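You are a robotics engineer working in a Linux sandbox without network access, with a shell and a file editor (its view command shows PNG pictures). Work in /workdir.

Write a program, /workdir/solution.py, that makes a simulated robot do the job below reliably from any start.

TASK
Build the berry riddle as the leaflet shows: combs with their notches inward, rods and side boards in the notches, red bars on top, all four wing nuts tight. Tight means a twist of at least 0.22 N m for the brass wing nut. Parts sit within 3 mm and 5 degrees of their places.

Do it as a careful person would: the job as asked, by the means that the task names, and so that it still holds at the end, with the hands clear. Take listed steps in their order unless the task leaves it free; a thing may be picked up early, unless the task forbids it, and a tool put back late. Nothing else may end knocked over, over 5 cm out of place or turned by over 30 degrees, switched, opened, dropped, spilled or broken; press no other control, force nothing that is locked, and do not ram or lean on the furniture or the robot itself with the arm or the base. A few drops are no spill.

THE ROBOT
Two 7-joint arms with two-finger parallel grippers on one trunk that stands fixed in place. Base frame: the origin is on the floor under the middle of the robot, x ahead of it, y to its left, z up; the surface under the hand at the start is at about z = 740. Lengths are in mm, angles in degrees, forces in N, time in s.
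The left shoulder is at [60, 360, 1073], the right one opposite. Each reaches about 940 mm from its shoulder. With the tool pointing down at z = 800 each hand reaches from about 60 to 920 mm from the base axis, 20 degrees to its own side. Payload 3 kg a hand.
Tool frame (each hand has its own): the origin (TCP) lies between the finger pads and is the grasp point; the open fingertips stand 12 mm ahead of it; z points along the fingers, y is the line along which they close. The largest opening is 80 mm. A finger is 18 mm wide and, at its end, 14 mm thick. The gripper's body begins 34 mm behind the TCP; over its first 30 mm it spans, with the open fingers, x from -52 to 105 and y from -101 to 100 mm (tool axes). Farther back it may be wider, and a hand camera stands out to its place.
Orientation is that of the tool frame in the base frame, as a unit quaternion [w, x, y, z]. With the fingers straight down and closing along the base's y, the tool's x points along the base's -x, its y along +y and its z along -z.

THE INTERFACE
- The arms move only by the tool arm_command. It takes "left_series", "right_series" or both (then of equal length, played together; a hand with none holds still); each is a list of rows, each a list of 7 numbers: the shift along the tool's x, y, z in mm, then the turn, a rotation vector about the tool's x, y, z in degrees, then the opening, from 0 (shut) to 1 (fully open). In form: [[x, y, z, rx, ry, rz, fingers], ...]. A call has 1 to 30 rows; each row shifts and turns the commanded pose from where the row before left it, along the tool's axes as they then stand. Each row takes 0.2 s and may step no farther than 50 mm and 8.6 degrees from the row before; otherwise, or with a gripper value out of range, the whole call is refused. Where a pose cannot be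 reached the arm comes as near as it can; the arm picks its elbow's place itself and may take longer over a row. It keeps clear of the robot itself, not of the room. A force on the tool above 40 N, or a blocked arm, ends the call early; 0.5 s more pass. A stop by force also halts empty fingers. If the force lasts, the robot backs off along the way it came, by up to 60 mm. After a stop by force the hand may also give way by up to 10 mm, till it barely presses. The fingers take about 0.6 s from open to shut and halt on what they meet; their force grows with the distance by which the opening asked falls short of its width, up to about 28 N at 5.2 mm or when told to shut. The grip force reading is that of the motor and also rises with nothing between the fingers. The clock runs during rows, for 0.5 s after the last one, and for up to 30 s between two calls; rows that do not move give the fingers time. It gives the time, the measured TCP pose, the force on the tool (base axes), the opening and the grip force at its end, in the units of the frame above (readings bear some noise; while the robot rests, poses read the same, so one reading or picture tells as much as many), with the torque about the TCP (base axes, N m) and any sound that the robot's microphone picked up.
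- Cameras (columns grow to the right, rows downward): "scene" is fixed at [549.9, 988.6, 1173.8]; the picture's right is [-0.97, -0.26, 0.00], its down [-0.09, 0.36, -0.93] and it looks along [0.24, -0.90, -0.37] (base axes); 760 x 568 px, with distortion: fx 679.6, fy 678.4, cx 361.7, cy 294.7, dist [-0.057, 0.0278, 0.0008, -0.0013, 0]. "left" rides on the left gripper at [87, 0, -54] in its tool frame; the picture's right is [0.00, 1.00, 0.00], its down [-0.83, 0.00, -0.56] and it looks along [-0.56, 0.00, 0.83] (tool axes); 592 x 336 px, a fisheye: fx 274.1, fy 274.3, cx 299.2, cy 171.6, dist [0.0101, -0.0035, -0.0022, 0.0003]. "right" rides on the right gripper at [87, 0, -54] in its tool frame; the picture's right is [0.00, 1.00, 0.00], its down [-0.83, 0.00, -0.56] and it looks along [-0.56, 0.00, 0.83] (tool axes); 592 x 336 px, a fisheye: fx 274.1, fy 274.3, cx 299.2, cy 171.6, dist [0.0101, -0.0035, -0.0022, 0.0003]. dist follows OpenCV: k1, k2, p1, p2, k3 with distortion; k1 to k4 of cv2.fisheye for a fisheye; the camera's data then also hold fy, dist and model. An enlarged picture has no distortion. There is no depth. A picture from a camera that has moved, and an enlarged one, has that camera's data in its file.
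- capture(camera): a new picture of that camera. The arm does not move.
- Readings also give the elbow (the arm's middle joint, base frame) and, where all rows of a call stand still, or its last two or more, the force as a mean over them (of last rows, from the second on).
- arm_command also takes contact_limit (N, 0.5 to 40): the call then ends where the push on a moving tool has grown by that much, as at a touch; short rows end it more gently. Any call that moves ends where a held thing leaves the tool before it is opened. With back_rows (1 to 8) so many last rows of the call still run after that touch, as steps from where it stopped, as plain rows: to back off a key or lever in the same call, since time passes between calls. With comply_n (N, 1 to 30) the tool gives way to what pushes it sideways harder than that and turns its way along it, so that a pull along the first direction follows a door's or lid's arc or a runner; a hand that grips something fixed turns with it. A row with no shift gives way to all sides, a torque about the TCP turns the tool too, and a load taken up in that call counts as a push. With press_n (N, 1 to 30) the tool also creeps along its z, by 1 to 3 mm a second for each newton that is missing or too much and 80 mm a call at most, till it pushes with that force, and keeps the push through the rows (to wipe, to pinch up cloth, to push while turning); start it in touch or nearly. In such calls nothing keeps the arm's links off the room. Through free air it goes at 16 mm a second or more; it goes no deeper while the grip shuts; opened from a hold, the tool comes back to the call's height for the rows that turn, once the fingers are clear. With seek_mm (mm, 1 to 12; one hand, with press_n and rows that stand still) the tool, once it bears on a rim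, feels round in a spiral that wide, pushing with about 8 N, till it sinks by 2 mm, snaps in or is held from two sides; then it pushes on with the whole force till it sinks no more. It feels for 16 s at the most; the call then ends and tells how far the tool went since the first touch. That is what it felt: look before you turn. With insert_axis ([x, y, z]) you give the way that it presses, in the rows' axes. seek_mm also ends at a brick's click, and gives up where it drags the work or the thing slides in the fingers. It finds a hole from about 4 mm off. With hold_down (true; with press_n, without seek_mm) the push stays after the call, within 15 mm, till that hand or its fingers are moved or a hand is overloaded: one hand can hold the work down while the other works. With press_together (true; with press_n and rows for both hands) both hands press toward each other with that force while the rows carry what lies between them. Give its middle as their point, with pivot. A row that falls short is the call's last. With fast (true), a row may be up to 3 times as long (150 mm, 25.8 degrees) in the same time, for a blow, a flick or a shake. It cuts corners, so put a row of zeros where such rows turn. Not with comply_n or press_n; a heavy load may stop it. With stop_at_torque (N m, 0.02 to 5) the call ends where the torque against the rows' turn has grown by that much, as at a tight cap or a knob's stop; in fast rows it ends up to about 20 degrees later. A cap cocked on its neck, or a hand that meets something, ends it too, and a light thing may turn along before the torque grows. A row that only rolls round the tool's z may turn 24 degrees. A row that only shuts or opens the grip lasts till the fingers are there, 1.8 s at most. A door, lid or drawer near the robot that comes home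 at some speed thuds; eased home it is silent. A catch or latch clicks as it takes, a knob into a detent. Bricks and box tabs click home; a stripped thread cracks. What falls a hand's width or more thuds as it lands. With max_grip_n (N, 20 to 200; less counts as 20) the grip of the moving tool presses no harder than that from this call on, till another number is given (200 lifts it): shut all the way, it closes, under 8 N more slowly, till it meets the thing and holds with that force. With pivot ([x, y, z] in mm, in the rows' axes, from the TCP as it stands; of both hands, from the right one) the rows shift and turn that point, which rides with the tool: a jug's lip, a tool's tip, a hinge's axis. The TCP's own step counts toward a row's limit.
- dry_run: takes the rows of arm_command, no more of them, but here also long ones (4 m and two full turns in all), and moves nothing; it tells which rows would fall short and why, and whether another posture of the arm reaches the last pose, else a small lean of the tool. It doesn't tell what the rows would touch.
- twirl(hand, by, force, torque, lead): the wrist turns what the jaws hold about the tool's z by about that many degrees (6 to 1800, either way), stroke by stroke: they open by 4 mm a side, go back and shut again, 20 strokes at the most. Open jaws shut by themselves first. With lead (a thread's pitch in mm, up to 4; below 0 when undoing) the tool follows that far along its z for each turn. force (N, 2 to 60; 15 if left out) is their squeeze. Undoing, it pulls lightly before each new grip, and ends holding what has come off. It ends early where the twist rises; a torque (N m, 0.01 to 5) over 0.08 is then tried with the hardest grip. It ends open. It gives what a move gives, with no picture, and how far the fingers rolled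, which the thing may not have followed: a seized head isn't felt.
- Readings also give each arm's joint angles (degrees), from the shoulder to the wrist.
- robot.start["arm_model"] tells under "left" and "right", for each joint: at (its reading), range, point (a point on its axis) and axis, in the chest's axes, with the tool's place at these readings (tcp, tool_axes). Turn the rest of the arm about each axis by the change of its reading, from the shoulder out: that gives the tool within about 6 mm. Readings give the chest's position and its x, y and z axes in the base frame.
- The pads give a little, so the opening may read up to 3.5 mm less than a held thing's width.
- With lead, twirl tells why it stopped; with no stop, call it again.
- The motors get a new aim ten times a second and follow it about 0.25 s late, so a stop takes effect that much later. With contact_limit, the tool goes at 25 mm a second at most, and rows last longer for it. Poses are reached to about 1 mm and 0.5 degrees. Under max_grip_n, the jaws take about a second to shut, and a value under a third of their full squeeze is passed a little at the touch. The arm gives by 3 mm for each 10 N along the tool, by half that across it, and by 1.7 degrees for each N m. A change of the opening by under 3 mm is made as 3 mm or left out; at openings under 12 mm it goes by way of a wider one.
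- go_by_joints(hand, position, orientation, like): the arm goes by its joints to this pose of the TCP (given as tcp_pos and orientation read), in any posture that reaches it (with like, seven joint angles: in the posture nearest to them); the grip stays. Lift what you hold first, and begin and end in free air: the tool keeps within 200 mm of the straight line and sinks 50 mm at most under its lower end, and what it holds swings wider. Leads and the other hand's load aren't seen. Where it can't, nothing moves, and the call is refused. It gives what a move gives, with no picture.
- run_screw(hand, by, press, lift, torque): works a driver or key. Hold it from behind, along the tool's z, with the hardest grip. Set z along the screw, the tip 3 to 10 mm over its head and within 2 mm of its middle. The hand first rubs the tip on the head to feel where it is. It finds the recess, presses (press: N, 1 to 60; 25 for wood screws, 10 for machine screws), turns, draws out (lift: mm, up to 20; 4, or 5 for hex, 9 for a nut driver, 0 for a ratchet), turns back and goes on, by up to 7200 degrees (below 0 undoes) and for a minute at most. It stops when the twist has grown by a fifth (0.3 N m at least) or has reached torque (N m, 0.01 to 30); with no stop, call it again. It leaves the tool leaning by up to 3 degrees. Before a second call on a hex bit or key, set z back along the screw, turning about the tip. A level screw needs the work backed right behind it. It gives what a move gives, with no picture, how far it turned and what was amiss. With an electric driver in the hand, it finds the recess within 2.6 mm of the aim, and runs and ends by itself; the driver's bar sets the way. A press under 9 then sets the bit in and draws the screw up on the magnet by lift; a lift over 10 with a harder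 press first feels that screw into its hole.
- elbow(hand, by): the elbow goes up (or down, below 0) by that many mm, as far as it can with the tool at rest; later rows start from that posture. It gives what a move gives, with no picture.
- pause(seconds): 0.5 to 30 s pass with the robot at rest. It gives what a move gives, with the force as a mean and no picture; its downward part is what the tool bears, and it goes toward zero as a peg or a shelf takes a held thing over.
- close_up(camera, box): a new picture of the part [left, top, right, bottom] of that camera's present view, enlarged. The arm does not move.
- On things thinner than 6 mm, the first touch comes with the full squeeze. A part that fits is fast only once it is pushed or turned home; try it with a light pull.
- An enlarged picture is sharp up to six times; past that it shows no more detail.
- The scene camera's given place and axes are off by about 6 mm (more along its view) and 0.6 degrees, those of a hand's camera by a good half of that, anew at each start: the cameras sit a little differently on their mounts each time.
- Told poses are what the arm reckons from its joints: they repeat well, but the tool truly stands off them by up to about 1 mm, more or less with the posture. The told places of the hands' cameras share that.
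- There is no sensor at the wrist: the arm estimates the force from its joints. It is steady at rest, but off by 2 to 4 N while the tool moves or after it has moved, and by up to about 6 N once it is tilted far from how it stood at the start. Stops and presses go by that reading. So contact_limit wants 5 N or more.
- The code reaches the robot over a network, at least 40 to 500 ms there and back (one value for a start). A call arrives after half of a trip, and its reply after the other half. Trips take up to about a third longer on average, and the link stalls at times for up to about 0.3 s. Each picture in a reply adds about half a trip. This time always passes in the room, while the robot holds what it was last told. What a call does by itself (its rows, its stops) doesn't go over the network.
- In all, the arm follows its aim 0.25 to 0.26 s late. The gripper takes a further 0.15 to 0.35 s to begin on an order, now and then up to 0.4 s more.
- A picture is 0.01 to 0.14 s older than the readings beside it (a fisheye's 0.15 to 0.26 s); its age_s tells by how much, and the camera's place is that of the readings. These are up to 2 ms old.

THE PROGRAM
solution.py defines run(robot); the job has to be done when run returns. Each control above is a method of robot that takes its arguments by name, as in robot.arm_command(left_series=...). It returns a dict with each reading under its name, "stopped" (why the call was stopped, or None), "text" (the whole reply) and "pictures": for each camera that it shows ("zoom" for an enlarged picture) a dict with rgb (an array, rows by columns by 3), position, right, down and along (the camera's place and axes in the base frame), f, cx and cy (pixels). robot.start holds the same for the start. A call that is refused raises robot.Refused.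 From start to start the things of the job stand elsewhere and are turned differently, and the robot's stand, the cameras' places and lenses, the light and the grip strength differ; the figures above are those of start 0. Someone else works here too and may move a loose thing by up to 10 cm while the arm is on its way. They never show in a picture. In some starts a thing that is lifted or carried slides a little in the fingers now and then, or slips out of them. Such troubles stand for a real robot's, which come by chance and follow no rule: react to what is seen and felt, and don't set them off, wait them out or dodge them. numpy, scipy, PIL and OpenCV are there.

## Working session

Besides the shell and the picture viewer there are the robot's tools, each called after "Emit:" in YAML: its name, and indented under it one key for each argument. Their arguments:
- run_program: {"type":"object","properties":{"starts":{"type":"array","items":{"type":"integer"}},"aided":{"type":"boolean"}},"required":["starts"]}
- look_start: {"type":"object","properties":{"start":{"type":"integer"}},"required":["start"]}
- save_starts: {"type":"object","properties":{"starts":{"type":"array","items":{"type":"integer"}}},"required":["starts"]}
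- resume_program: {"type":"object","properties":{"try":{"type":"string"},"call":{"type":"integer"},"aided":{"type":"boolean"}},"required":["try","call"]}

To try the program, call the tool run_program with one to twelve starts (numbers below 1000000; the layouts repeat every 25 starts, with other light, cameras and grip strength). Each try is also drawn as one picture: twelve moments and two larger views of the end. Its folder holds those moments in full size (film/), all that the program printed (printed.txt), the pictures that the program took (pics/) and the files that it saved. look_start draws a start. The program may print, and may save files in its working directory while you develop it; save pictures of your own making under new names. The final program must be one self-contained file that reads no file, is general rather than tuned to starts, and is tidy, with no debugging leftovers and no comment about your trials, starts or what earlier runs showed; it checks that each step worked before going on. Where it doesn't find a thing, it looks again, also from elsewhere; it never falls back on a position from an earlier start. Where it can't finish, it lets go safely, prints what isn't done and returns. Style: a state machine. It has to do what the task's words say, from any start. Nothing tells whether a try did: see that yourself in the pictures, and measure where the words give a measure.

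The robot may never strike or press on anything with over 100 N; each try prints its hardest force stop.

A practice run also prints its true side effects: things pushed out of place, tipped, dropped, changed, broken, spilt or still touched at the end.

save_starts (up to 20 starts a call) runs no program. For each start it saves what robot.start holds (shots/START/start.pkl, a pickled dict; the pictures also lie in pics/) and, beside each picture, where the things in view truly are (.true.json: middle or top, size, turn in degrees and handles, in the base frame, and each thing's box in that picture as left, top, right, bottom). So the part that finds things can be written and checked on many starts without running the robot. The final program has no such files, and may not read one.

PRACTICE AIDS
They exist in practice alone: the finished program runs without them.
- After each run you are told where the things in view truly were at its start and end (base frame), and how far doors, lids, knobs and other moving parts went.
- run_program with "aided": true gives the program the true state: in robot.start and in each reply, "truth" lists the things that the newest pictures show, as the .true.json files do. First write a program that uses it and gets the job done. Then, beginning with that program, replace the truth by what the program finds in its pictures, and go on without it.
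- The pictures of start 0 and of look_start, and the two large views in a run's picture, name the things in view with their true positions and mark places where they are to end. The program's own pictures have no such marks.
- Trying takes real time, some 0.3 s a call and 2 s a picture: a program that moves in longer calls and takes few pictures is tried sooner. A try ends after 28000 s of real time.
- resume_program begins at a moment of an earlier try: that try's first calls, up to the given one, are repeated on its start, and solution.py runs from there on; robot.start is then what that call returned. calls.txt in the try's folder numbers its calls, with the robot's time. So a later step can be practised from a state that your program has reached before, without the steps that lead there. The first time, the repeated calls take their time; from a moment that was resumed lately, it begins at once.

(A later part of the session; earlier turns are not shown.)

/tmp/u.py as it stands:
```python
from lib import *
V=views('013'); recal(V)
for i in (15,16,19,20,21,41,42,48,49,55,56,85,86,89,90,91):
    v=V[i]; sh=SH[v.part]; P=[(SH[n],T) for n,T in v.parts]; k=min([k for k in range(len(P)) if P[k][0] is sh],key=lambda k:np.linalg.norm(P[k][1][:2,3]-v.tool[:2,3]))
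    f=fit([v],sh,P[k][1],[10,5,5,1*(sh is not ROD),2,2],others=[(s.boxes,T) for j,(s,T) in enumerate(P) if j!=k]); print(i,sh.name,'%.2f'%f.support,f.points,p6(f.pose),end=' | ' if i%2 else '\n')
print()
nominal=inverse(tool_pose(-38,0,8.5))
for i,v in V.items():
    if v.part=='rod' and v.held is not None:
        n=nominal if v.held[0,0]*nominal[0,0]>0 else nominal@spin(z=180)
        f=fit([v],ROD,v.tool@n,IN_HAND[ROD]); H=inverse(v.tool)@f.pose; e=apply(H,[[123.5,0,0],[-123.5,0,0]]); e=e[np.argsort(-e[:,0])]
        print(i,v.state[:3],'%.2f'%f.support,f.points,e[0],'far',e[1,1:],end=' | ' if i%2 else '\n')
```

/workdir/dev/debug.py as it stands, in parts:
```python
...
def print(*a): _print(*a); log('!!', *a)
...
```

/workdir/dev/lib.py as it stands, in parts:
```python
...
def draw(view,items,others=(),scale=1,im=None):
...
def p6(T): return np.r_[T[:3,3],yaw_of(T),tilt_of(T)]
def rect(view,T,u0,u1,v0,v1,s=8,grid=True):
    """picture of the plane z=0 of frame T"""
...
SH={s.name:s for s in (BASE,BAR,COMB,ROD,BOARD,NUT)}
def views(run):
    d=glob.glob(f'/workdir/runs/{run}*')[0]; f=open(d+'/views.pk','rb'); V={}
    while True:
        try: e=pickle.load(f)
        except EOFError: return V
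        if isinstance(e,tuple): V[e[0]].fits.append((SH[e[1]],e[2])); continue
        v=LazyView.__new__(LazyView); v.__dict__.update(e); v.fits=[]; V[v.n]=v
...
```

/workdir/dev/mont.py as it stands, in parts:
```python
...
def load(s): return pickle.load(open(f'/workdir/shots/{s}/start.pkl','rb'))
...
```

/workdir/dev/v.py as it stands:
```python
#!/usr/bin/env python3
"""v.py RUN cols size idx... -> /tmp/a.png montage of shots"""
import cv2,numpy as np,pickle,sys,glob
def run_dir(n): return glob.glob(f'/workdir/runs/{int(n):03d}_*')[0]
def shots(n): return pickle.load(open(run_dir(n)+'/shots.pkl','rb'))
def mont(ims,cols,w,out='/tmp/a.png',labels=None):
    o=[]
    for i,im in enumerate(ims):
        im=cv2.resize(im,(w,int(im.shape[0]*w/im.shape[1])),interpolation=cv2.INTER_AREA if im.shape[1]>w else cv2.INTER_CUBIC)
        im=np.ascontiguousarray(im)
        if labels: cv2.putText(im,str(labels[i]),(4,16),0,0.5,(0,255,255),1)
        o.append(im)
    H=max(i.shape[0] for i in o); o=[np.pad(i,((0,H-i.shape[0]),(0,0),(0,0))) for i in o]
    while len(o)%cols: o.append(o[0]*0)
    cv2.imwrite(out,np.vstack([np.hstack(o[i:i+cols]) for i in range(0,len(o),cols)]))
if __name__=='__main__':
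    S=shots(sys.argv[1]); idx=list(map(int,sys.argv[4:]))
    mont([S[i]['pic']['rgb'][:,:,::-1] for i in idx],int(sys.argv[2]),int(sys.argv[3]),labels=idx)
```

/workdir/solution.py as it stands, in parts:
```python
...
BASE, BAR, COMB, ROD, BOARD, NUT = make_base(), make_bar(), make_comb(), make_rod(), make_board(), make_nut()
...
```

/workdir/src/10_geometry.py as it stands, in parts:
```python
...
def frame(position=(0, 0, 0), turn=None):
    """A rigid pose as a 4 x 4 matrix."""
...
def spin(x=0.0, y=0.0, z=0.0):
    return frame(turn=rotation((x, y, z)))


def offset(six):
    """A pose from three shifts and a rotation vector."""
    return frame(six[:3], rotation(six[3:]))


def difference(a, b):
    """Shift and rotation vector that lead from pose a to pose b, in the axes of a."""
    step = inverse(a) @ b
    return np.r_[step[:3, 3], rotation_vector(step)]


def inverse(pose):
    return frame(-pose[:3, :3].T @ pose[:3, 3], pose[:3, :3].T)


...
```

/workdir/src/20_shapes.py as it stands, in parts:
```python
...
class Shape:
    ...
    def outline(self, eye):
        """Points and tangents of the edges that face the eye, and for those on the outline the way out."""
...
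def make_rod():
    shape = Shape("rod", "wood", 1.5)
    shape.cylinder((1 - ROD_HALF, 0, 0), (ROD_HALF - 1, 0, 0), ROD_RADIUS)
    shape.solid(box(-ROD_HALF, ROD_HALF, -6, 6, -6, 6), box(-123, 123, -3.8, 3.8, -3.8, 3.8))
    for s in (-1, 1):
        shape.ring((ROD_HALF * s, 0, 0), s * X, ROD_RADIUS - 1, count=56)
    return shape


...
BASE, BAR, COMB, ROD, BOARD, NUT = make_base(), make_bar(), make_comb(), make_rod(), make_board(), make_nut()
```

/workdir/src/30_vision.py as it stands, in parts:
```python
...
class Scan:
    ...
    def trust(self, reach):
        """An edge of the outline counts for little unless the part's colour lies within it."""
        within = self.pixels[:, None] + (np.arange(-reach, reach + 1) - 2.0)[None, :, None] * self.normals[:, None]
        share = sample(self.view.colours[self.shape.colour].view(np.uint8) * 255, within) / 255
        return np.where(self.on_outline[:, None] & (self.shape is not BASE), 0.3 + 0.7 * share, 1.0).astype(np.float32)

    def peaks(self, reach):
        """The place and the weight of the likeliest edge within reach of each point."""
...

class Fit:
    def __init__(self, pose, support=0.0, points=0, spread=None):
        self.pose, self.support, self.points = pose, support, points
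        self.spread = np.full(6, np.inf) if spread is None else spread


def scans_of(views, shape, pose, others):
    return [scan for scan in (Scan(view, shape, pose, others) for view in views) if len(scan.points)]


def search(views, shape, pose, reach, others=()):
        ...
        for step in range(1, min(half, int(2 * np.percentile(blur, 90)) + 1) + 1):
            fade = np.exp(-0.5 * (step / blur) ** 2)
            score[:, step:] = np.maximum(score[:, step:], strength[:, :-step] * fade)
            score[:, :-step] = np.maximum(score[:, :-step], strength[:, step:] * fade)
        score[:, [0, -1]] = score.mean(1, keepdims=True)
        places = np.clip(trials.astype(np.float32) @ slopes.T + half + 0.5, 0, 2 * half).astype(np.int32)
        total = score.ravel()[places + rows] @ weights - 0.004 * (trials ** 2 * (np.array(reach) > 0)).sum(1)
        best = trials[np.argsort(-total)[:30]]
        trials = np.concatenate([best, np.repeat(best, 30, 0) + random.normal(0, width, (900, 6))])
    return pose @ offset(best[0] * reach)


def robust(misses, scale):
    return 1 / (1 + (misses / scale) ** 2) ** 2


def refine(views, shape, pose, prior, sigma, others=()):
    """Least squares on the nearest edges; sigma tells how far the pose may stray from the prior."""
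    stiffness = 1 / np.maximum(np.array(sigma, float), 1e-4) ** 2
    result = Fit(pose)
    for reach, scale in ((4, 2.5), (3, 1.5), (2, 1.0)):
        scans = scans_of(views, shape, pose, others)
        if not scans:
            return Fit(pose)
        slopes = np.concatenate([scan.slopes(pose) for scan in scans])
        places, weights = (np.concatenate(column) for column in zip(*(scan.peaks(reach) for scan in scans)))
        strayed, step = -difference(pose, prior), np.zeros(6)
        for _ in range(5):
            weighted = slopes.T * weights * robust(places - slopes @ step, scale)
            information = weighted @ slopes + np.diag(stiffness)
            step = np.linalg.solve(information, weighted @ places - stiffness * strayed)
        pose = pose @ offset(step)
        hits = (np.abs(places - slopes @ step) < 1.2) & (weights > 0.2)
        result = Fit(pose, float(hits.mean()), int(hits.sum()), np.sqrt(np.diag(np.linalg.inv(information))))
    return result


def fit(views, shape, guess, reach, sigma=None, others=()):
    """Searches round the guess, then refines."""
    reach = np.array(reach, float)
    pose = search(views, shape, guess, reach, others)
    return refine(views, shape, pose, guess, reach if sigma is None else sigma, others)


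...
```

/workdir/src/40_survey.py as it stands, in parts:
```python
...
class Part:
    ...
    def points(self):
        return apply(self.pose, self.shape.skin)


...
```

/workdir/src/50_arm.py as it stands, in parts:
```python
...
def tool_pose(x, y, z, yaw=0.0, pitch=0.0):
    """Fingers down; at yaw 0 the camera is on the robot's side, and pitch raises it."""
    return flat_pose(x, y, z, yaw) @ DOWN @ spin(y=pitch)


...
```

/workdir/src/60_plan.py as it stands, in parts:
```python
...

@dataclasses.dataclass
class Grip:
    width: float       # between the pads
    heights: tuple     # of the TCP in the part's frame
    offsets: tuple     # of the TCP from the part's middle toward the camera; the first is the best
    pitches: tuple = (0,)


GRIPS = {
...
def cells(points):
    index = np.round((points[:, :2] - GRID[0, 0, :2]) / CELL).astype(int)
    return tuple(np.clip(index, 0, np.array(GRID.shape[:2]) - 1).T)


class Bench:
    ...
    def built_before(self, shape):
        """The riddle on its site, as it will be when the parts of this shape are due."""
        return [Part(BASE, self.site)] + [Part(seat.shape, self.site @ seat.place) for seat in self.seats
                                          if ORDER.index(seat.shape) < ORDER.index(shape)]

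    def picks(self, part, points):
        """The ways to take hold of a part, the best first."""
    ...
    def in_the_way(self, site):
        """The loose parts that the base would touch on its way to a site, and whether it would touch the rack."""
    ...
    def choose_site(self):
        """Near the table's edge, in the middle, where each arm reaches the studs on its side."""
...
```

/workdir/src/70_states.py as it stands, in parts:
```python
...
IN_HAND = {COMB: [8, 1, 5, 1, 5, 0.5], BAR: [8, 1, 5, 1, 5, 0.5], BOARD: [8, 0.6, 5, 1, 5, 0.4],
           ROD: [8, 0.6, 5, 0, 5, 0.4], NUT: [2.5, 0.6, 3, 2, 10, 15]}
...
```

```bash
cd /workdir; python3 - <<'E'
p='/workdir/src/30_vision.py'; s=open(p).read()
old=s[s.index("def refine("):s.index("def fit(")]
s=s.replace(old,'''def refine(views, shape, pose, prior, sigma, others=()):
    """Least squares on the nearest edges; sigma tells how far the pose may stray from the prior.

    A seventh unknown takes up the fraction of a pixel by which blur widens or narrows the outline.
    """
    stiffness = 1 / np.maximum(np.r_[sigma, 0.5], 1e-4) ** 2
    result = Fit(pose)
    for reach, scale in ((4, 2.5), (3, 1.5), (2, 1.0)):
        scans = scans_of(views, shape, pose, others)
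        if not scans:
            return Fit(pose)
        slopes = np.concatenate([np.c_[scan.slopes(pose), scan.on_outline] for scan in scans])
        places, weights = (np.concatenate(column) for column in zip(*(scan.peaks(reach) for scan in scans)))
        strayed, step = np.r_[-difference(pose, prior), 0], np.zeros(7)
        for _ in range(5):
            weighted = slopes.T * weights * robust(places - slopes @ step, scale)
            step = np.linalg.solve(weighted @ slopes + np.diag(stiffness), weighted @ places - stiffness * strayed)
        pose = pose @ offset(step[:6])
        hits = (np.abs(places - slopes @ step) < 1.2) & (weights > 0.2)
        result = Fit(pose, float(hits.mean()), int(hits.sum()))
    return result


''')
old=s[s.index("class Fit:"):s.index("def scans_of")]
s=s.replace(old,'''@dataclasses.dataclass
class Fit:
    pose: np.ndarray
    support: float = 0.0   # the share of the visible edge points that the pictures bear out
    points: int = 0        # and their number


''')
open(p,'w').write(s)
E
./py /tmp/u.py; cat > /tmp/w.py <<'E'
from lib import *
V=views('013'); ims=[]
nominal=inverse(tool_pose(-38,0,8.5))
for i in (67,82):
    v=V[i]; n=nominal if v.held[0,0]*nominal[0,0]>0 else nominal@spin(z=180)
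    f=fit([v],ROD,v.tool@n,IN_HAND[ROD]); ims.append(draw(v,[(ROD,f.pose)],scale=2)[50:1000,450:900])
for i in (17,22):
    v=V[i]; sh=SH[v.part]; f=fit([v],sh,v.tool@v.held,IN_HAND[sh]); ims.append(draw(v,[(sh,f.pose)],scale=2)[50:1000,300:950] if i==22 else cv2.resize(draw(v,[(sh,f.pose)],scale=2),(700,700)))
H=950; cv2.imwrite('/tmp/a.png',cv2.resize(np.hstack([np.pad(i,((0,H-i.shape[0]),(0,0),(0,0))) for i in ims]),None,fx=.75,fy=.75,interpolation=cv2.INTER_AREA))
E
./py /tmp/w.py
```

```text
[0.95, 0.94, 0.85, 0.93, 0.98] [867.39   9.24 739.93  84.31   0.  ] 0.22 [-0.16  1.95 -4.55  0.22 -0.02  0.04]
[0.98, 0.98, 0.86, 0.86, 0.98] [868.68   7.97 739.99  84.38   0.  ] 0.13 [ 0.08  0.94 -1.71  0.08  0.02 -0.13]
15 nut 0.96 91 [ 685.19 -174.35  737.89   15.44    0.37] | 16 nut 0.81 114 [ 684.79 -174.69  739.27   15.06    0.38]
19 nut 0.90 128 [ 619.68 -196.86  737.88   58.88    0.29] | 20 board 1.00 288 [672.15   2.16 741.26 101.62   0.7 ]
21 board 1.00 252 [672.11   1.65 742.81 101.64   0.03] | 41 comb 1.00 457 [ 844.78 -184.11  739.53    0.75    0.46] | 42 comb 0.99 347 [ 844.87 -184.04  740.24    0.73    0.51]
48 comb 0.99 452 [ 844.7  -234.17  740.06  176.78    0.25]
49 comb 0.91 320 [ 844.95 -234.21  740.4   176.76    0.39] | 55 rod 1.00 308 [769.39 387.92 759.05  -0.16   0.14] | 56 rod 1.00 268 [769.3  387.81 759.93  -0.15   0.17]
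85 rod 1.00 304 [770.16 222.02 759.77  -0.16   0.23] | 86 rod 1.00 269 [769.77 222.04 760.21  -0.16   0.4 ]
89 rod 1.00 316 [760.49 439.83 747.45  90.11   0.1 ] | 90 rod 1.00 313 [760.57 439.71 747.46  90.12   0.12]
91 rod 1.00 267 [760.67 439.84 747.71  90.12   0.02] | 
57 PIC 0.83 121 [84.76 -0.19  5.81] far [-0.02 16.33] | 58 APP 0.91 143 [84.72 -0.21  6.45] far [ 0.12 16.19]
59 AIM 0.92 127 [84.71 -0.17  6.83] far [ 0.13 15.23] | 60 ENT 0.95 132 [83.88 -0.12  9.85] far [-0.01 12.2 ]
61 AIM 0.89 109 [84.7  -0.15  8.2 ] far [ 0.02 15.95] | 62 ENT 0.90 108 [84.66 -0.16  8.09] far [ 0.08 16.59]
66 PIC 0.93 125 [84.37 -0.28  8.35] far [0.24 8.43]
67 APP 0.93 141 [88.93 -0.28  8.84] far [0.22 9.53] | 68 AIM 0.92 118 [84.54 -0.24  8.13] far [ 0.16 12.33]
69 ENT 0.94 139 [83.96 -0.23  8.  ] far [ 0.2  10.19] | 73 PIC 0.96 129 [85.6  -0.34  7.72] far [0.19 8.28] | 74 APP 0.98 145 [85.56 -0.34  8.34] far [0.38 8.17]
75 AIM 0.95 121 [85.7  -0.3   7.88] far [ 0.28 11.74] | 76 ENT 0.98 122 [85.52 -0.28  7.77] far [ 0.27 13.12]
80 PIC 0.94 126 [85.02 -0.34  8.25] far [0.09 8.15]
81 APP 0.98 148 [84.99 -0.31  8.63] far [0.19 8.45] | 82 AIM 0.91 116 [85.19 -0.31  8.24] far [ 0.21 12.73]
83 ENT 0.94 118 [84.84 -0.18  9.29] far [-0.03 12.11] | 87 PIC 0.97 132 [85.82 -0.4   7.62] far [0.63 7.26] | 88 PAR 0.98 130 [85.81 -0.37  7.99] far [0.27 7.48]
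92 PIC 0.99 133 [85.51 -0.14  7.98] far [-0.14  6.21]
93 PAR 0.98 130 [85.5  -0.15  8.  ] far [-0.1   5.71] | 
```

View /tmp/a.png

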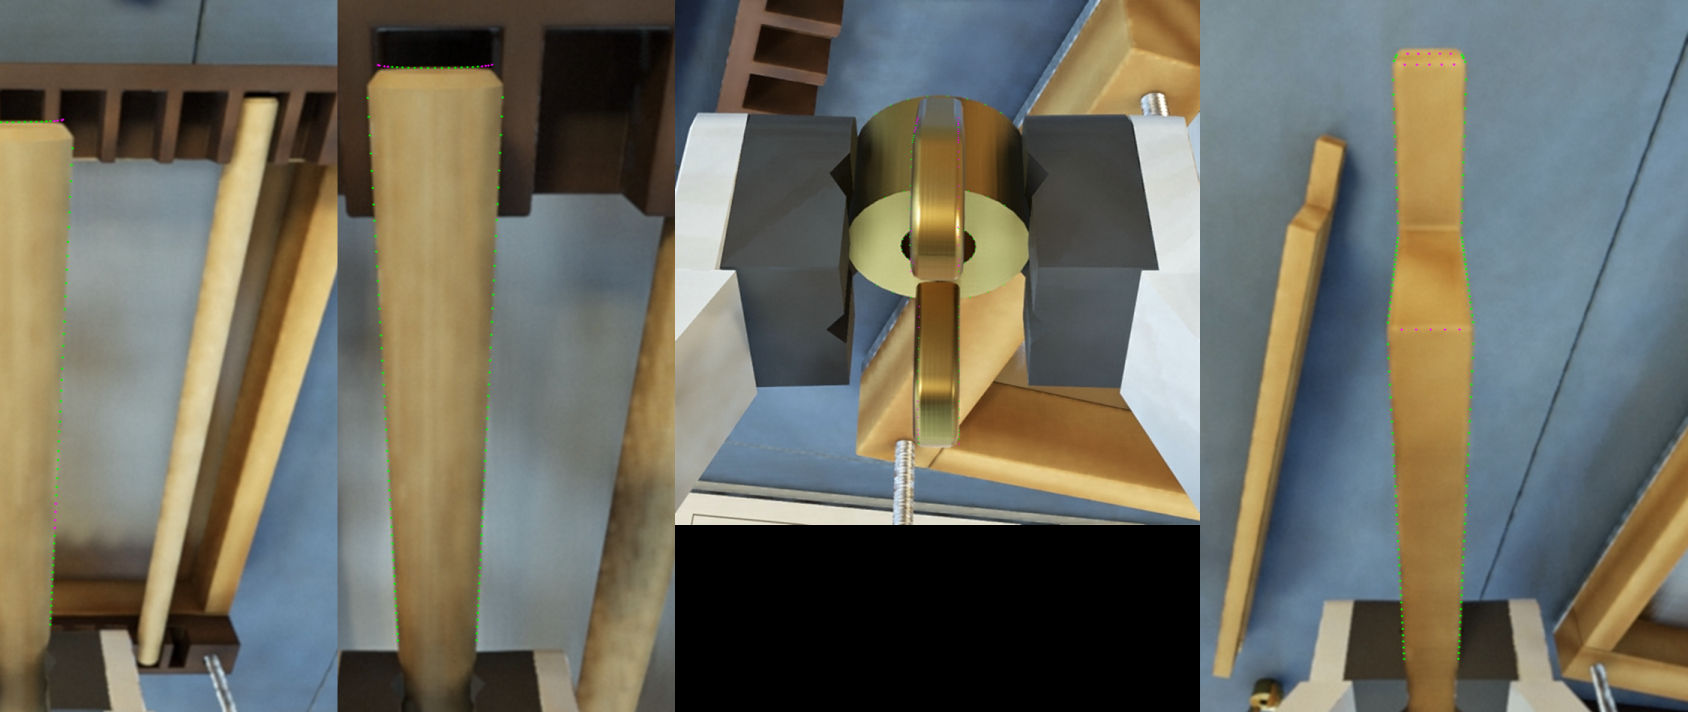

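```bash
cd /workdir; cat > /tmp/w.py <<'E'
from lib import *
V=views('013'); ims=[]
nominal=inverse(tool_pose(-38,0,8.5))
for i in (57,58,59,66,67,68,69,70,22):
    v=V[i]; T=v.tool@frame((0,0,8.5 if i!=22 else 22),np.c_[Y,X,-Z]); ims.append(rect(v,T,-10,10,62,98,s=10))
mont(ims,9,200)
E
./py /tmp/w.py; grep -n 'v6[6-9] rod\|v70 rod' runs/013_start3/log.txt
```

```text
177:    fit v66 rod s0.88 n45 [-0.25  0.25 -1.03  0.    0.12 -0.08]
179:    fit v67 rod s0.86 n51 [-0.04  0.01 -0.59 -0.    0.1   0.  ]
184:    fit v68 rod s0.88 n43 [-0.19 -0.01 -1.89  0.    1.19 -0.02]
189:    fit v69 rod s0.90 n45 [ 0.43  0.01 -0.86  0.    0.46  0.01]
197:    refine v70 rod s1.00 n106 [ 0.85  0.47  0.04 -0.    0.   -0.21]
198:    fit v70 rod s1.00 n104 [ 1.    0.03  2.17  0.   -1.89 -0.61]
```

View /tmp/a.png

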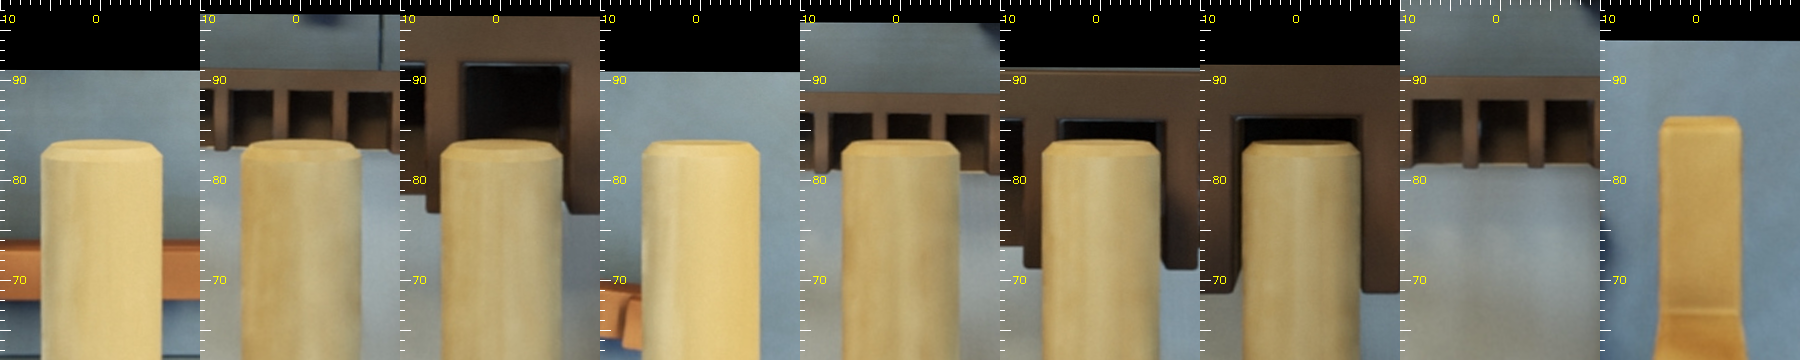

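```bash
cd /workdir; python3 - <<'E'
p='/workdir/src/30_vision.py'; s=open(p).read()
s=s.replace('''        trials = np.concatenate([best, np.repeat(best, 30, 0) + random.normal(0, width, (900, 6))])
''','''        leaps = np.repeat(best[:5], 100, 0)
        leaps[np.arange(500), random.integers(0, 6, 500) * (np.arange(500) % 2)] = random.uniform(-1, 1, 500)
        trials = np.concatenate([best, leaps, np.repeat(best, 30, 0) + random.normal(0, width, (900, 6))])
''').replace("0.3 + 0.7 * share","0.25 + 0.75 * share")
open(p,'w').write(s)
p='/workdir/src/20_shapes.py'; s=open(p).read()
s=s.replace("ROD_RADIUS - 1, count=56","ROD_RADIUS - 1.2, count=56")
open(p,'w').write(s)
E
cat >> dev/lib.py <<'E'
import io,zlib,types
class _U(pickle.Unpickler):
    def persistent_load(self,i): return SH[i[1]] if i[0]=='shape' else types.SimpleNamespace(Refused=KeyError) if i[0]=='robot' else globals()[i[1]]
def job_at(run,call,name=None):
    f=open(glob.glob(f'/workdir/runs/{run}*')[0]+'/states.pk','rb')
    while True:
        c,n,b=pickle.load(f)
        if c==call and name in(None,n): return _U(io.BytesIO(zlib.decompress(b))).load()
def bench_map(B):
    im=np.dstack([B.free*120]*3).astype(np.uint8); im[cells(B.fixed)]=(0,0,255)
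    for p in B.parts: im[cells(p.points)]=255
    return im[::-1,::-1]
E
./py /tmp/u.py | tail -12 | cut -c1-160; cat > /tmp/w.py <<'E'
from lib import *
import time
ims=[]
for c in (50,88):
    j=job_at('013',c,'CHOOSE'); B=j.bench; t=time.time(); B.choose_site(); print(p6(B.site),time.time()-t,len(B.fixed))
    print([(p.shape.name,p6(p.pose)) for p in B.in_the_way(B.site)[0]])
    fin=B.points(B.built_before(NUT)); print([(p6(p.pose),len(B.picks(p,fin))) for p in B.loose if p.shape is NUT]); ims.append(bench_map(B))
mont(ims[1:],1,900)
E
./py /tmp/w.py
```

```text
57 PIC 0.82 121 [84.74 -0.19  5.81] far [-0.01 16.29] | 58 APP 0.93 143 [84.7  -0.21  6.45] far [ 0.15 16.43]
59 AIM 0.78 115 [91.96 -0.19  6.62] far [ 0.13 15.57] | 60 ENT 0.96 131 [83.86 -0.13  9.71] far [-0.   11.69]
61 AIM 0.90 111 [84.66 -0.16  8.25] far [ 0.05 15.4 ] | 62 ENT 0.97 115 [84.09 -0.16  8.15] far [ 0.07 17.36]
66 PIC 0.93 125 [84.36 -0.28  8.33] far [0.25 8.34]
67 APP 0.91 135 [84.38 -0.28  8.64] far [0.24 8.42] | 68 AIM 0.93 118 [84.52 -0.24  8.11] far [ 0.17 12.27]
69 ENT 0.96 118 [84.06 -0.23  8.15] far [ 0.11 15.65] | 73 PIC 0.97 130 [85.59 -0.34  7.7 ] far [0.2  8.14] | 74 APP 0.99 148 [85.55 -0.34  8.36] far [0.4  8.06
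75 AIM 0.95 125 [85.67 -0.3   7.93] far [ 0.32 10.63] | 76 ENT 0.97 121 [85.5  -0.28  7.79] far [ 0.31 12.68]
80 PIC 0.97 128 [85.   -0.34  8.26] far [0.11 7.85]
81 APP 0.97 148 [84.99 -0.31  8.58] far [0.18 8.49] | 82 AIM 0.91 118 [85.16 -0.31  8.23] far [ 0.21 12.56]
83 ENT 0.88 111 [84.85 -0.19  9.28] far [ 0.01 11.31] | 87 PIC 0.98 131 [85.82 -0.4   7.63] far [0.64 7.41] | 88 PAR 0.98 128 [85.8  -0.37  7.95] far [0.26 7.55
92 PIC 0.99 133 [85.5  -0.14  7.93] far [-0.14  5.99]
93 PAR 0.98 129 [85.49 -0.16  7.99] far [-0.09  5.62] | 
[679.   0. 740.  90.   0.] 0.22628474235534668 4017
[('board', array([672.56,   1.93, 740.  , 101.87,   0.  ])), ('board', array([612.82, -31.37, 740.  ,  84.5 ,   0.  ]))]
[(array([ 644.39, -368.03,  740.  ,   13.71,    0.  ]), 6), (array([ 695.36, -315.98,  740.  ,   -4.28,    0.  ]), 6), (array([ 651.82, -263.68,  740.  ,   23.92,    0.  ]), 6), (array([ 619.42, -197.39,  737.98,   59.02,    0.11]), 0)]
[679.   0. 740.  90.   0.] 0.1953268051147461 4017
[]
[(array([ 644.39, -368.03,  740.  ,   13.71,    0.  ]), 6), (array([ 695.36, -315.98,  740.  ,   -4.28,    0.  ]), 6), (array([ 651.82, -263.68,  740.  ,   23.92,    0.  ]), 6), (array([ 619.42, -197.39,  737.98,   59.02,    0.11]), 0)]
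```

View /tmp/a.png

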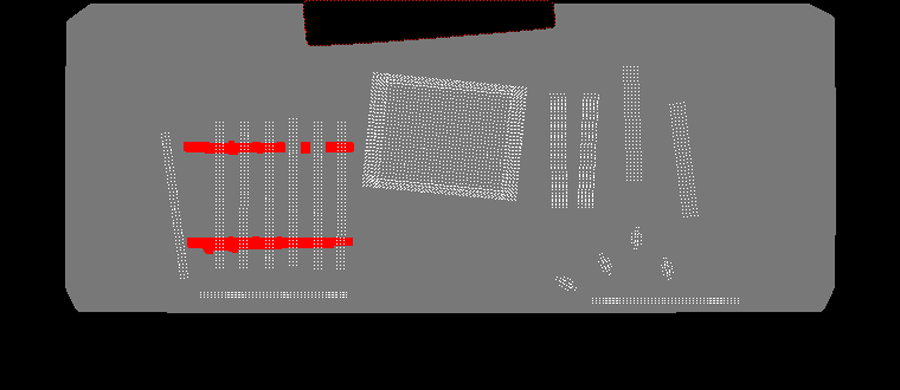

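```bash
cd /workdir; ls; ls runs; wc -l src/*.py dev/*.py
```

```text
__pycache__
dev
pics
py
runs
shots
solution.py
src
start0
003_start3
004_start3
005_start3
006_start3
007_start3
008_start3
009_start3
010_start3
011_start3
012_start0
012_start12
012_start13
012_start16
012_start4
013_start3
   13 src/00_head.py
  112 src/10_geometry.py
  193 src/20_shapes.py
  233 src/30_vision.py
  156 src/40_survey.py
  167 src/50_arm.py
  294 src/60_plan.py
  404 src/70_states.py
   87 dev/debug.py
   27 dev/dims.py
   69 dev/h.py
   84 dev/lib.py
   10 dev/measure0.py
    9 dev/mont.py
   45 dev/plansim.py
    3 dev/show.py
   18 dev/v.py
 1924 total
```

```bash
cd /workdir; cat src/00_head.py src/10_geometry.py src/20_shapes.py
```

```text
"""Builds the berry riddle."""
import dataclasses
import enum
import functools
import itertools
import math

import cv2
import numpy as np
from scipy import ndimage
from scipy.spatial.transform import Rotation


# ---------------------------------------------------------------- geometry

X, Y, Z = np.eye(3)


def frame(position=(0, 0, 0), turn=None):
    """A rigid pose as a 4 x 4 matrix."""
    pose = np.eye(4)
    pose[:3, 3] = position
    if turn is not None:
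        pose[:3, :3] = turn
    return pose


def rotation(vector):
    """The matrix of a rotation vector in degrees."""
    return cv2.Rodrigues(np.radians(np.array(vector, float)))[0]


def rotation_vector(turn):
    return Rotation.from_matrix(turn[:3, :3]).as_rotvec(degrees=True)


def shift(x=0.0, y=0.0, z=0.0):
    return frame((x, y, z))


def spin(x=0.0, y=0.0, z=0.0):
    return frame(turn=rotation((x, y, z)))


def offset(six):
    """A pose from three shifts and a rotation vector."""
    return frame(six[:3], rotation(six[3:]))


def difference(a, b):
    """Shift and rotation vector that lead from pose a to pose b, in the axes of a."""
    step = inverse(a) @ b
    return np.r_[step[:3, 3], rotation_vector(step)]


def inverse(pose):
    return frame(-pose[:3, :3].T @ pose[:3, 3], pose[:3, :3].T)


def apply(pose, points):
    return np.asarray(points, float) @ pose[:3, :3].T + pose[:3, 3]


def flat_pose(x, y, z, yaw):
    return frame((x, y, z), rotation((0, 0, yaw)))


def yaw_of(pose):
    return math.degrees(math.atan2(pose[1, 0], pose[0, 0]))


def tilt_of(pose):
    return math.degrees(math.acos(np.clip(pose[2, 2], -1, 1)))


def wrap(angle, period=360.0):
    return (angle + period / 2) % period - period / 2


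def unit(vector):
    vector = np.asarray(vector, float)
    return vector / np.maximum(np.linalg.norm(vector, axis=-1, keepdims=True), 1e-9)


def distance(a, b):
    """Distance between the origins of two poses."""
    return float(np.linalg.norm(a[:3, 3] - b[:3, 3]))


def box(x0, x1, y0, y1, z0, z1):
    return np.array([[min(x0, x1), min(y0, y1), min(z0, z1)], [max(x0, x1), max(y0, y1), max(z0, z1)]], float)


def corners(boxes):
    """The eight corners of a box, or of each of several."""
    boxes = np.reshape(boxes, (-1, 2, 3))
    return np.concatenate([boxes[:, ends, [0, 1, 2]] for ends in itertools.product((0, 1), repeat=3)])


def skin(boxes, spacing):
    """Points on the outer faces of a set of boxes."""
    points = []
    for low, high in boxes:
        lines = [np.linspace(a, b, 1 + math.ceil((b - a) / spacing)) for a, b in zip(low, high)]
        points.append(np.stack(np.meshgrid(*lines), -1).reshape(-1, 3))
    points = np.unique(np.concatenate(points).round(2), axis=0)
    return points[box_distance(points, boxes) > -0.1]


def rays_blocked(eye, points, boxes):
    """Which of the sight lines from the eye to the points pass through a box."""
    step = points - eye
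    step = 1 / np.where(np.abs(step) < 1e-9, 1e-9, step)[:, None]
    low, high = (boxes[:, 0] - eye) * step, (boxes[:, 1] - eye) * step
    enter, leave = np.minimum(low, high).max(2), np.maximum(low, high).min(2)
    return ((enter < leave) & (enter < 1) & (leave > 0)).any(1)


def box_distance(points, boxes):
    """Distance from each point to the nearest box, below zero inside one."""
    x, y, z = (np.maximum(boxes[:, 0, i, None] - points[:, i], points[:, i] - boxes[:, 1, i, None]) for i in range(3))
    outside = np.sqrt(np.maximum(x, 0) ** 2 + np.maximum(y, 0) ** 2 + np.maximum(z, 0) ** 2)
    return (outside + np.minimum(np.maximum(np.maximum(x, y), z), 0)).min(0)


# ---------------------------------------------------------------- the parts
# Each part's frame lies in the middle of its underside (a rod's on its axis), x along it, z up.

TABLE_Z = 740.0
BASE_TOP, STUD_TOP = 32.0, 90.0
STUD_X, STUD_Y, STUD_RADIUS = 118.0, 83.0, 3.0
COMB_HEIGHT, BAR_HEIGHT, HOLE_RADIUS = 20.0, 26.0, 4.0
NOTCH_FLOOR, NOTCH_BACK = 8.0, -6.0
ROD_NOTCHES = [17.0 * i for i in range(-3, 4)]
BOARD_NOTCHES = [-66.0, 66.0]
ROD_NOTCH_HALF, BOARD_NOTCH_HALF = 6.5, 4.5
ROD_HALF, ROD_RADIUS = 123.5, 6.0
BOARD_HEIGHT, TENON_HEIGHT = 38.0, 12.0
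HUB_RADIUS, HUB_HEIGHT, BORE_RADIUS = 8.25, 10.0, 3.3


class Shape:
    """The edges that a camera sees of a part, and the boxes that fill it."""

    def __init__(self, name, colour, spacing):
        self.name, self.colour, self.spacing = name, colour, spacing
        self.edges = np.zeros((0, 4, 3))   # point, tangent and the normals of the two faces
        self.rounds = np.zeros((0, 7))     # point on a cylinder's axis, the axis, the radius
        self.boxes = np.zeros((0, 2, 3))
        self.cores = np.zeros((0, 2, 3))   # what hides the part's own edges

    def skin(self):
        return skin(self.boxes, 6.0)

    def along(self, a, b):
        a, b = np.array(a, float), np.array(b, float)
        count = max(2, round(np.linalg.norm(b - a) / self.spacing))
        return a + np.outer((np.arange(count) + 1) / (count + 1), b - a), unit(b - a)

    def add_edges(self, *columns):
        self.edges = np.concatenate([self.edges, np.stack(np.broadcast_arrays(*columns), axis=1)])

    def line(self, a, b, face, other_face):
        self.add_edges(*self.along(a, b), unit(face), unit(other_face))

    def ring(self, centre, face, radius, inner=False, count=28):
        angle = np.linspace(0, 2 * np.pi, count, endpoint=False)
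        u = unit(np.cross(face, Y + 0.1 * X))
        out = np.outer(np.cos(angle), u) + np.outer(np.sin(angle), np.cross(face, u))
        self.add_edges(centre + radius * out, np.cross(face, out), face, face if inner else out)

    def cylinder(self, a, b, radius):
        points, axis = self.along(a, b)
        self.rounds = np.concatenate([self.rounds, [[*p, *axis, radius] for p in points]])

    def solid(self, block, core=None):
        self.boxes = np.concatenate([self.boxes, [block]])
        core = block + [[0.35], [-0.35]] if core is None else core
        self.cores = np.concatenate([self.cores, [core]])

    def block_edges(self, block, skip=()):
        """The twelve edges of a box, but for those between the pairs of faces in skip."""
        for i, j, k in ((0, 1, 2), (0, 2, 1), (1, 2, 0)):
            for side_i in (0, 1):
                for side_j in (0, 1):
                    if "-+"[side_i] + "xyz"[i] + "-+"[side_j] + "xyz"[j] in skip:
                        continue
                    ends = block.copy()
                    ends[:, i], ends[:, j] = block[side_i, i], block[side_j, j]
                    self.line(*ends, np.eye(3)[i] * (2 * side_i - 1), np.eye(3)[j] * (2 * side_j - 1))

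    def outline(self, eye):
        """Points and tangents of the edges that face the eye, and for those on the outline the way out."""
        points, tangents, face, other = self.edges.transpose(1, 0, 2)
        sight = unit(eye - points)
        a, b = (face * sight).sum(1), (other * sight).sum(1)
        outward = (face + other) * (np.minimum(a, b) < 0)[:, None]
        keep = np.maximum(a, b) > 0.08
        found = [(points[keep], tangents[keep], outward[keep])]
        centres, axes, radius = self.rounds[:, :3], self.rounds[:, 3:6], self.rounds[:, 6:]
        to_eye = eye - centres
        to_eye -= axes * (to_eye * axes).sum(1, keepdims=True)
        cos = np.minimum(radius / np.maximum(np.linalg.norm(to_eye, axis=1, keepdims=True), 1e-6), 1)
        for side in (-1, 1):
            out = unit(to_eye) * cos + side * np.cross(axes, unit(to_eye)) * np.sqrt(1 - cos ** 2)
            keep = cos[:, 0] < 0.7
            found.append(((centres + radius * out)[keep], axes[keep], out[keep]))
        points, tangents, outward = (np.concatenate(column) for column in zip(*found))
        seen = ~rays_blocked(eye, points, self.cores)
        return points[seen], tangents[seen], outward[seen]


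def make_base():
    shape = Shape("base", "wood", 3.0)
    shape.block_edges(box(-130, 130, -96, 96, 4, BASE_TOP))
    for s in (-1, 1):
        shape.solid(box(106 * s, 130 * s, -96, 96, 0, BASE_TOP))
        shape.solid(box(-107, 107, 82 * s, 96 * s, 0, BASE_TOP))
        shape.line((106 * s, -82, BASE_TOP), (106 * s, 82, BASE_TOP), Z, -s * X)
        shape.line((-106, 82 * s, BASE_TOP), (106, 82 * s, BASE_TOP), Z, -s * Y)
        for t in (-1, 1):
            x, y = STUD_X * s, STUD_Y * t
            shape.cylinder((x, y, BASE_TOP + 2), (x, y, STUD_TOP - 1), STUD_RADIUS)
            shape.ring((x, y, STUD_TOP), Z, 2.0, inner=True)
            shape.solid(box(x - 3, x + 3, y - 3, y + 3, BASE_TOP, STUD_TOP),
                        box(x - 1.8, x + 1.8, y - 1.8, y + 1.8, BASE_TOP, STUD_TOP - 1.5))
    shape.solid(box(-128, 128, -94, 94, 0, 3))
    return shape


def make_bar():
    shape = Shape("bar", "red", 2.0)
    shape.solid(box(-96, 96, -12, 12, 0, BAR_HEIGHT))
    shape.block_edges(shape.boxes[0])
    for s in (-1, 1):
        shape.ring((STUD_Y * s, 0, BAR_HEIGHT), Z, HOLE_RADIUS, inner=True)
    return shape


def make_comb():
    """The notches open toward +y."""
    shape = Shape("comb", "brown", 2.0)
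    top = COMB_HEIGHT
    shape.block_edges(box(-96, 96, -12, 12, 0, top), skip=("+y+z",))
    shape.solid(box(-96, 96, -12, 12, 0, NOTCH_FLOOR))
    shape.solid(box(-96, 96, -12, NOTCH_BACK, 0, top))
    notches = sorted([(x - ROD_NOTCH_HALF, x + ROD_NOTCH_HALF) for x in ROD_NOTCHES]
                     + [(x - BOARD_NOTCH_HALF, x + BOARD_NOTCH_HALF) for x in BOARD_NOTCHES])
    for a, b in notches:
        shape.line((a, NOTCH_BACK, top), (b, NOTCH_BACK, top), Z, Y)
        shape.line((a, 12, NOTCH_FLOOR), (b, 12, NOTCH_FLOOR), Z, Y)
        shape.line((a, NOTCH_BACK, top), (a, 12, top), Z, X)
        shape.line((b, NOTCH_BACK, top), (b, 12, top), Z, -X)
    for a, b in np.reshape([-96, *np.ravel(notches), 96], (-1, 2)):
        shape.solid(box(a, b, -12, 12, 0, top))
        shape.line((a, 12, top), (b, 12, top), Z, Y)
    for s in (-1, 1):
        shape.ring((STUD_Y * s, 0, top), Z, HOLE_RADIUS, inner=True)
    return shape


def make_rod():
    shape = Shape("rod", "wood", 1.5)
    shape.cylinder((1 - ROD_HALF, 0, 0), (ROD_HALF - 1, 0, 0), ROD_RADIUS)
    shape.solid(box(-ROD_HALF, ROD_HALF, -6, 6, -6, 6), box(-123, 123, -3.8, 3.8, -3.8, 3.8))
    for s in (-1, 1):
        shape.ring((ROD_HALF * s, 0, 0), s * X, ROD_RADIUS - 1.2, count=56)
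    return shape


def make_board():
    shape = Shape("board", "wood", 1.5)
    profile = [(ROD_HALF, 0), (ROD_HALF, TENON_HEIGHT), (105.25, TENON_HEIGHT), (105.25, BOARD_HEIGHT)]
    profile += [(-x, z) for x, z in profile[::-1]]
    corners = np.array([(x, 0, z) for x, z in profile], float)
    faces = [unit(np.cross(Y, b - a)) for a, b in zip(corners, np.roll(corners, -1, 0))]
    for i, face in enumerate(faces):
        for s in (-1, 1):
            shape.line(corners[i] + 4 * s * Y, corners[(i + 1) % len(corners)] + 4 * s * Y, face, s * Y)
        if np.cross(faces[i - 1], face) @ Y < -0.5:
            for _ in range(3):
                shape.line(corners[i] - 4 * Y, corners[i] + 4 * Y, faces[i - 1], face)
    shape.solid(box(-ROD_HALF, ROD_HALF, -4, 4, 0, TENON_HEIGHT))
    shape.solid(box(-105.25, 105.25, -4, 4, 0, BOARD_HEIGHT))
    return shape


def make_nut():
    shape = Shape("nut", "brass", 1.0)
    shape.ring((0, 0, HUB_HEIGHT), Z, HUB_RADIUS)
    shape.ring((0, 0, HUB_HEIGHT), Z, BORE_RADIUS, inner=True)
    shape.ring((0, 0, 0), -Z, HUB_RADIUS)
    shape.cylinder((0, 0, 0), (0, 0, HUB_HEIGHT), HUB_RADIUS)
    shape.solid(box(-8.2, 8.2, -8.2, 8.2, 0, HUB_HEIGHT), box(-5.6, 5.6, -5.6, 5.6, 0.3, HUB_HEIGHT - 0.3))
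    for s in (-1, 1):
        wing = [(9, 3), (17.6, 13), (17.9, 16), (16.6, 19), (14, 20), (11, 20), (8.5, 18.5), (6, 11)]
        for (xa, za), (xb, zb) in zip(wing, wing[1:]):
            for t in (-1, 1):
                shape.line((xa * s, 1.8 * t, za), (xb * s, 1.8 * t, zb), ((zb - za) * s, 0, xa - xb), t * Y)
        shape.solid(box(6 * s, 18 * s, -2, 2, 3, 20), box(9 * s, 16 * s, -1.6, 1.6, 12, 18.3))
        shape.solid(box(6 * s, 12 * s, -2, 2, 3, 12), box(7 * s, 11.5 * s, -1.6, 1.6, 6.6, 12))
    return shape


def finger_boxes(gap):
    """In the tool's frame."""
    blocks = np.array([box(-9, 9, 0, 14.2, -7, 12.2), box(-9, 9, 6, 17.5, -11, -7), box(-9, 9, 8, 20.5, -15, -11),
                       box(-11, 11, 11, 27, -34, -15)]) + gap / 2 * Y
    return np.concatenate([blocks, blocks[:, ::-1] * -Y + blocks * (X + Z)])


# The gripper's body and the camera, in the tool's frame.
HAND = np.array([box(-23, 23, -101, 101, -62, -34), box(-35, 35, -103, 103, -140, -62), box(-52, -20, -18, 18, -95, -46),
                 box(30, 72, -6, 6, -95, -58), box(68, 106, -14, 14, -82, -36)])
BASE, BAR, COMB, ROD, BOARD, NUT = make_base(), make_bar(), make_comb(), make_rod(), make_board(), make_nut()
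```

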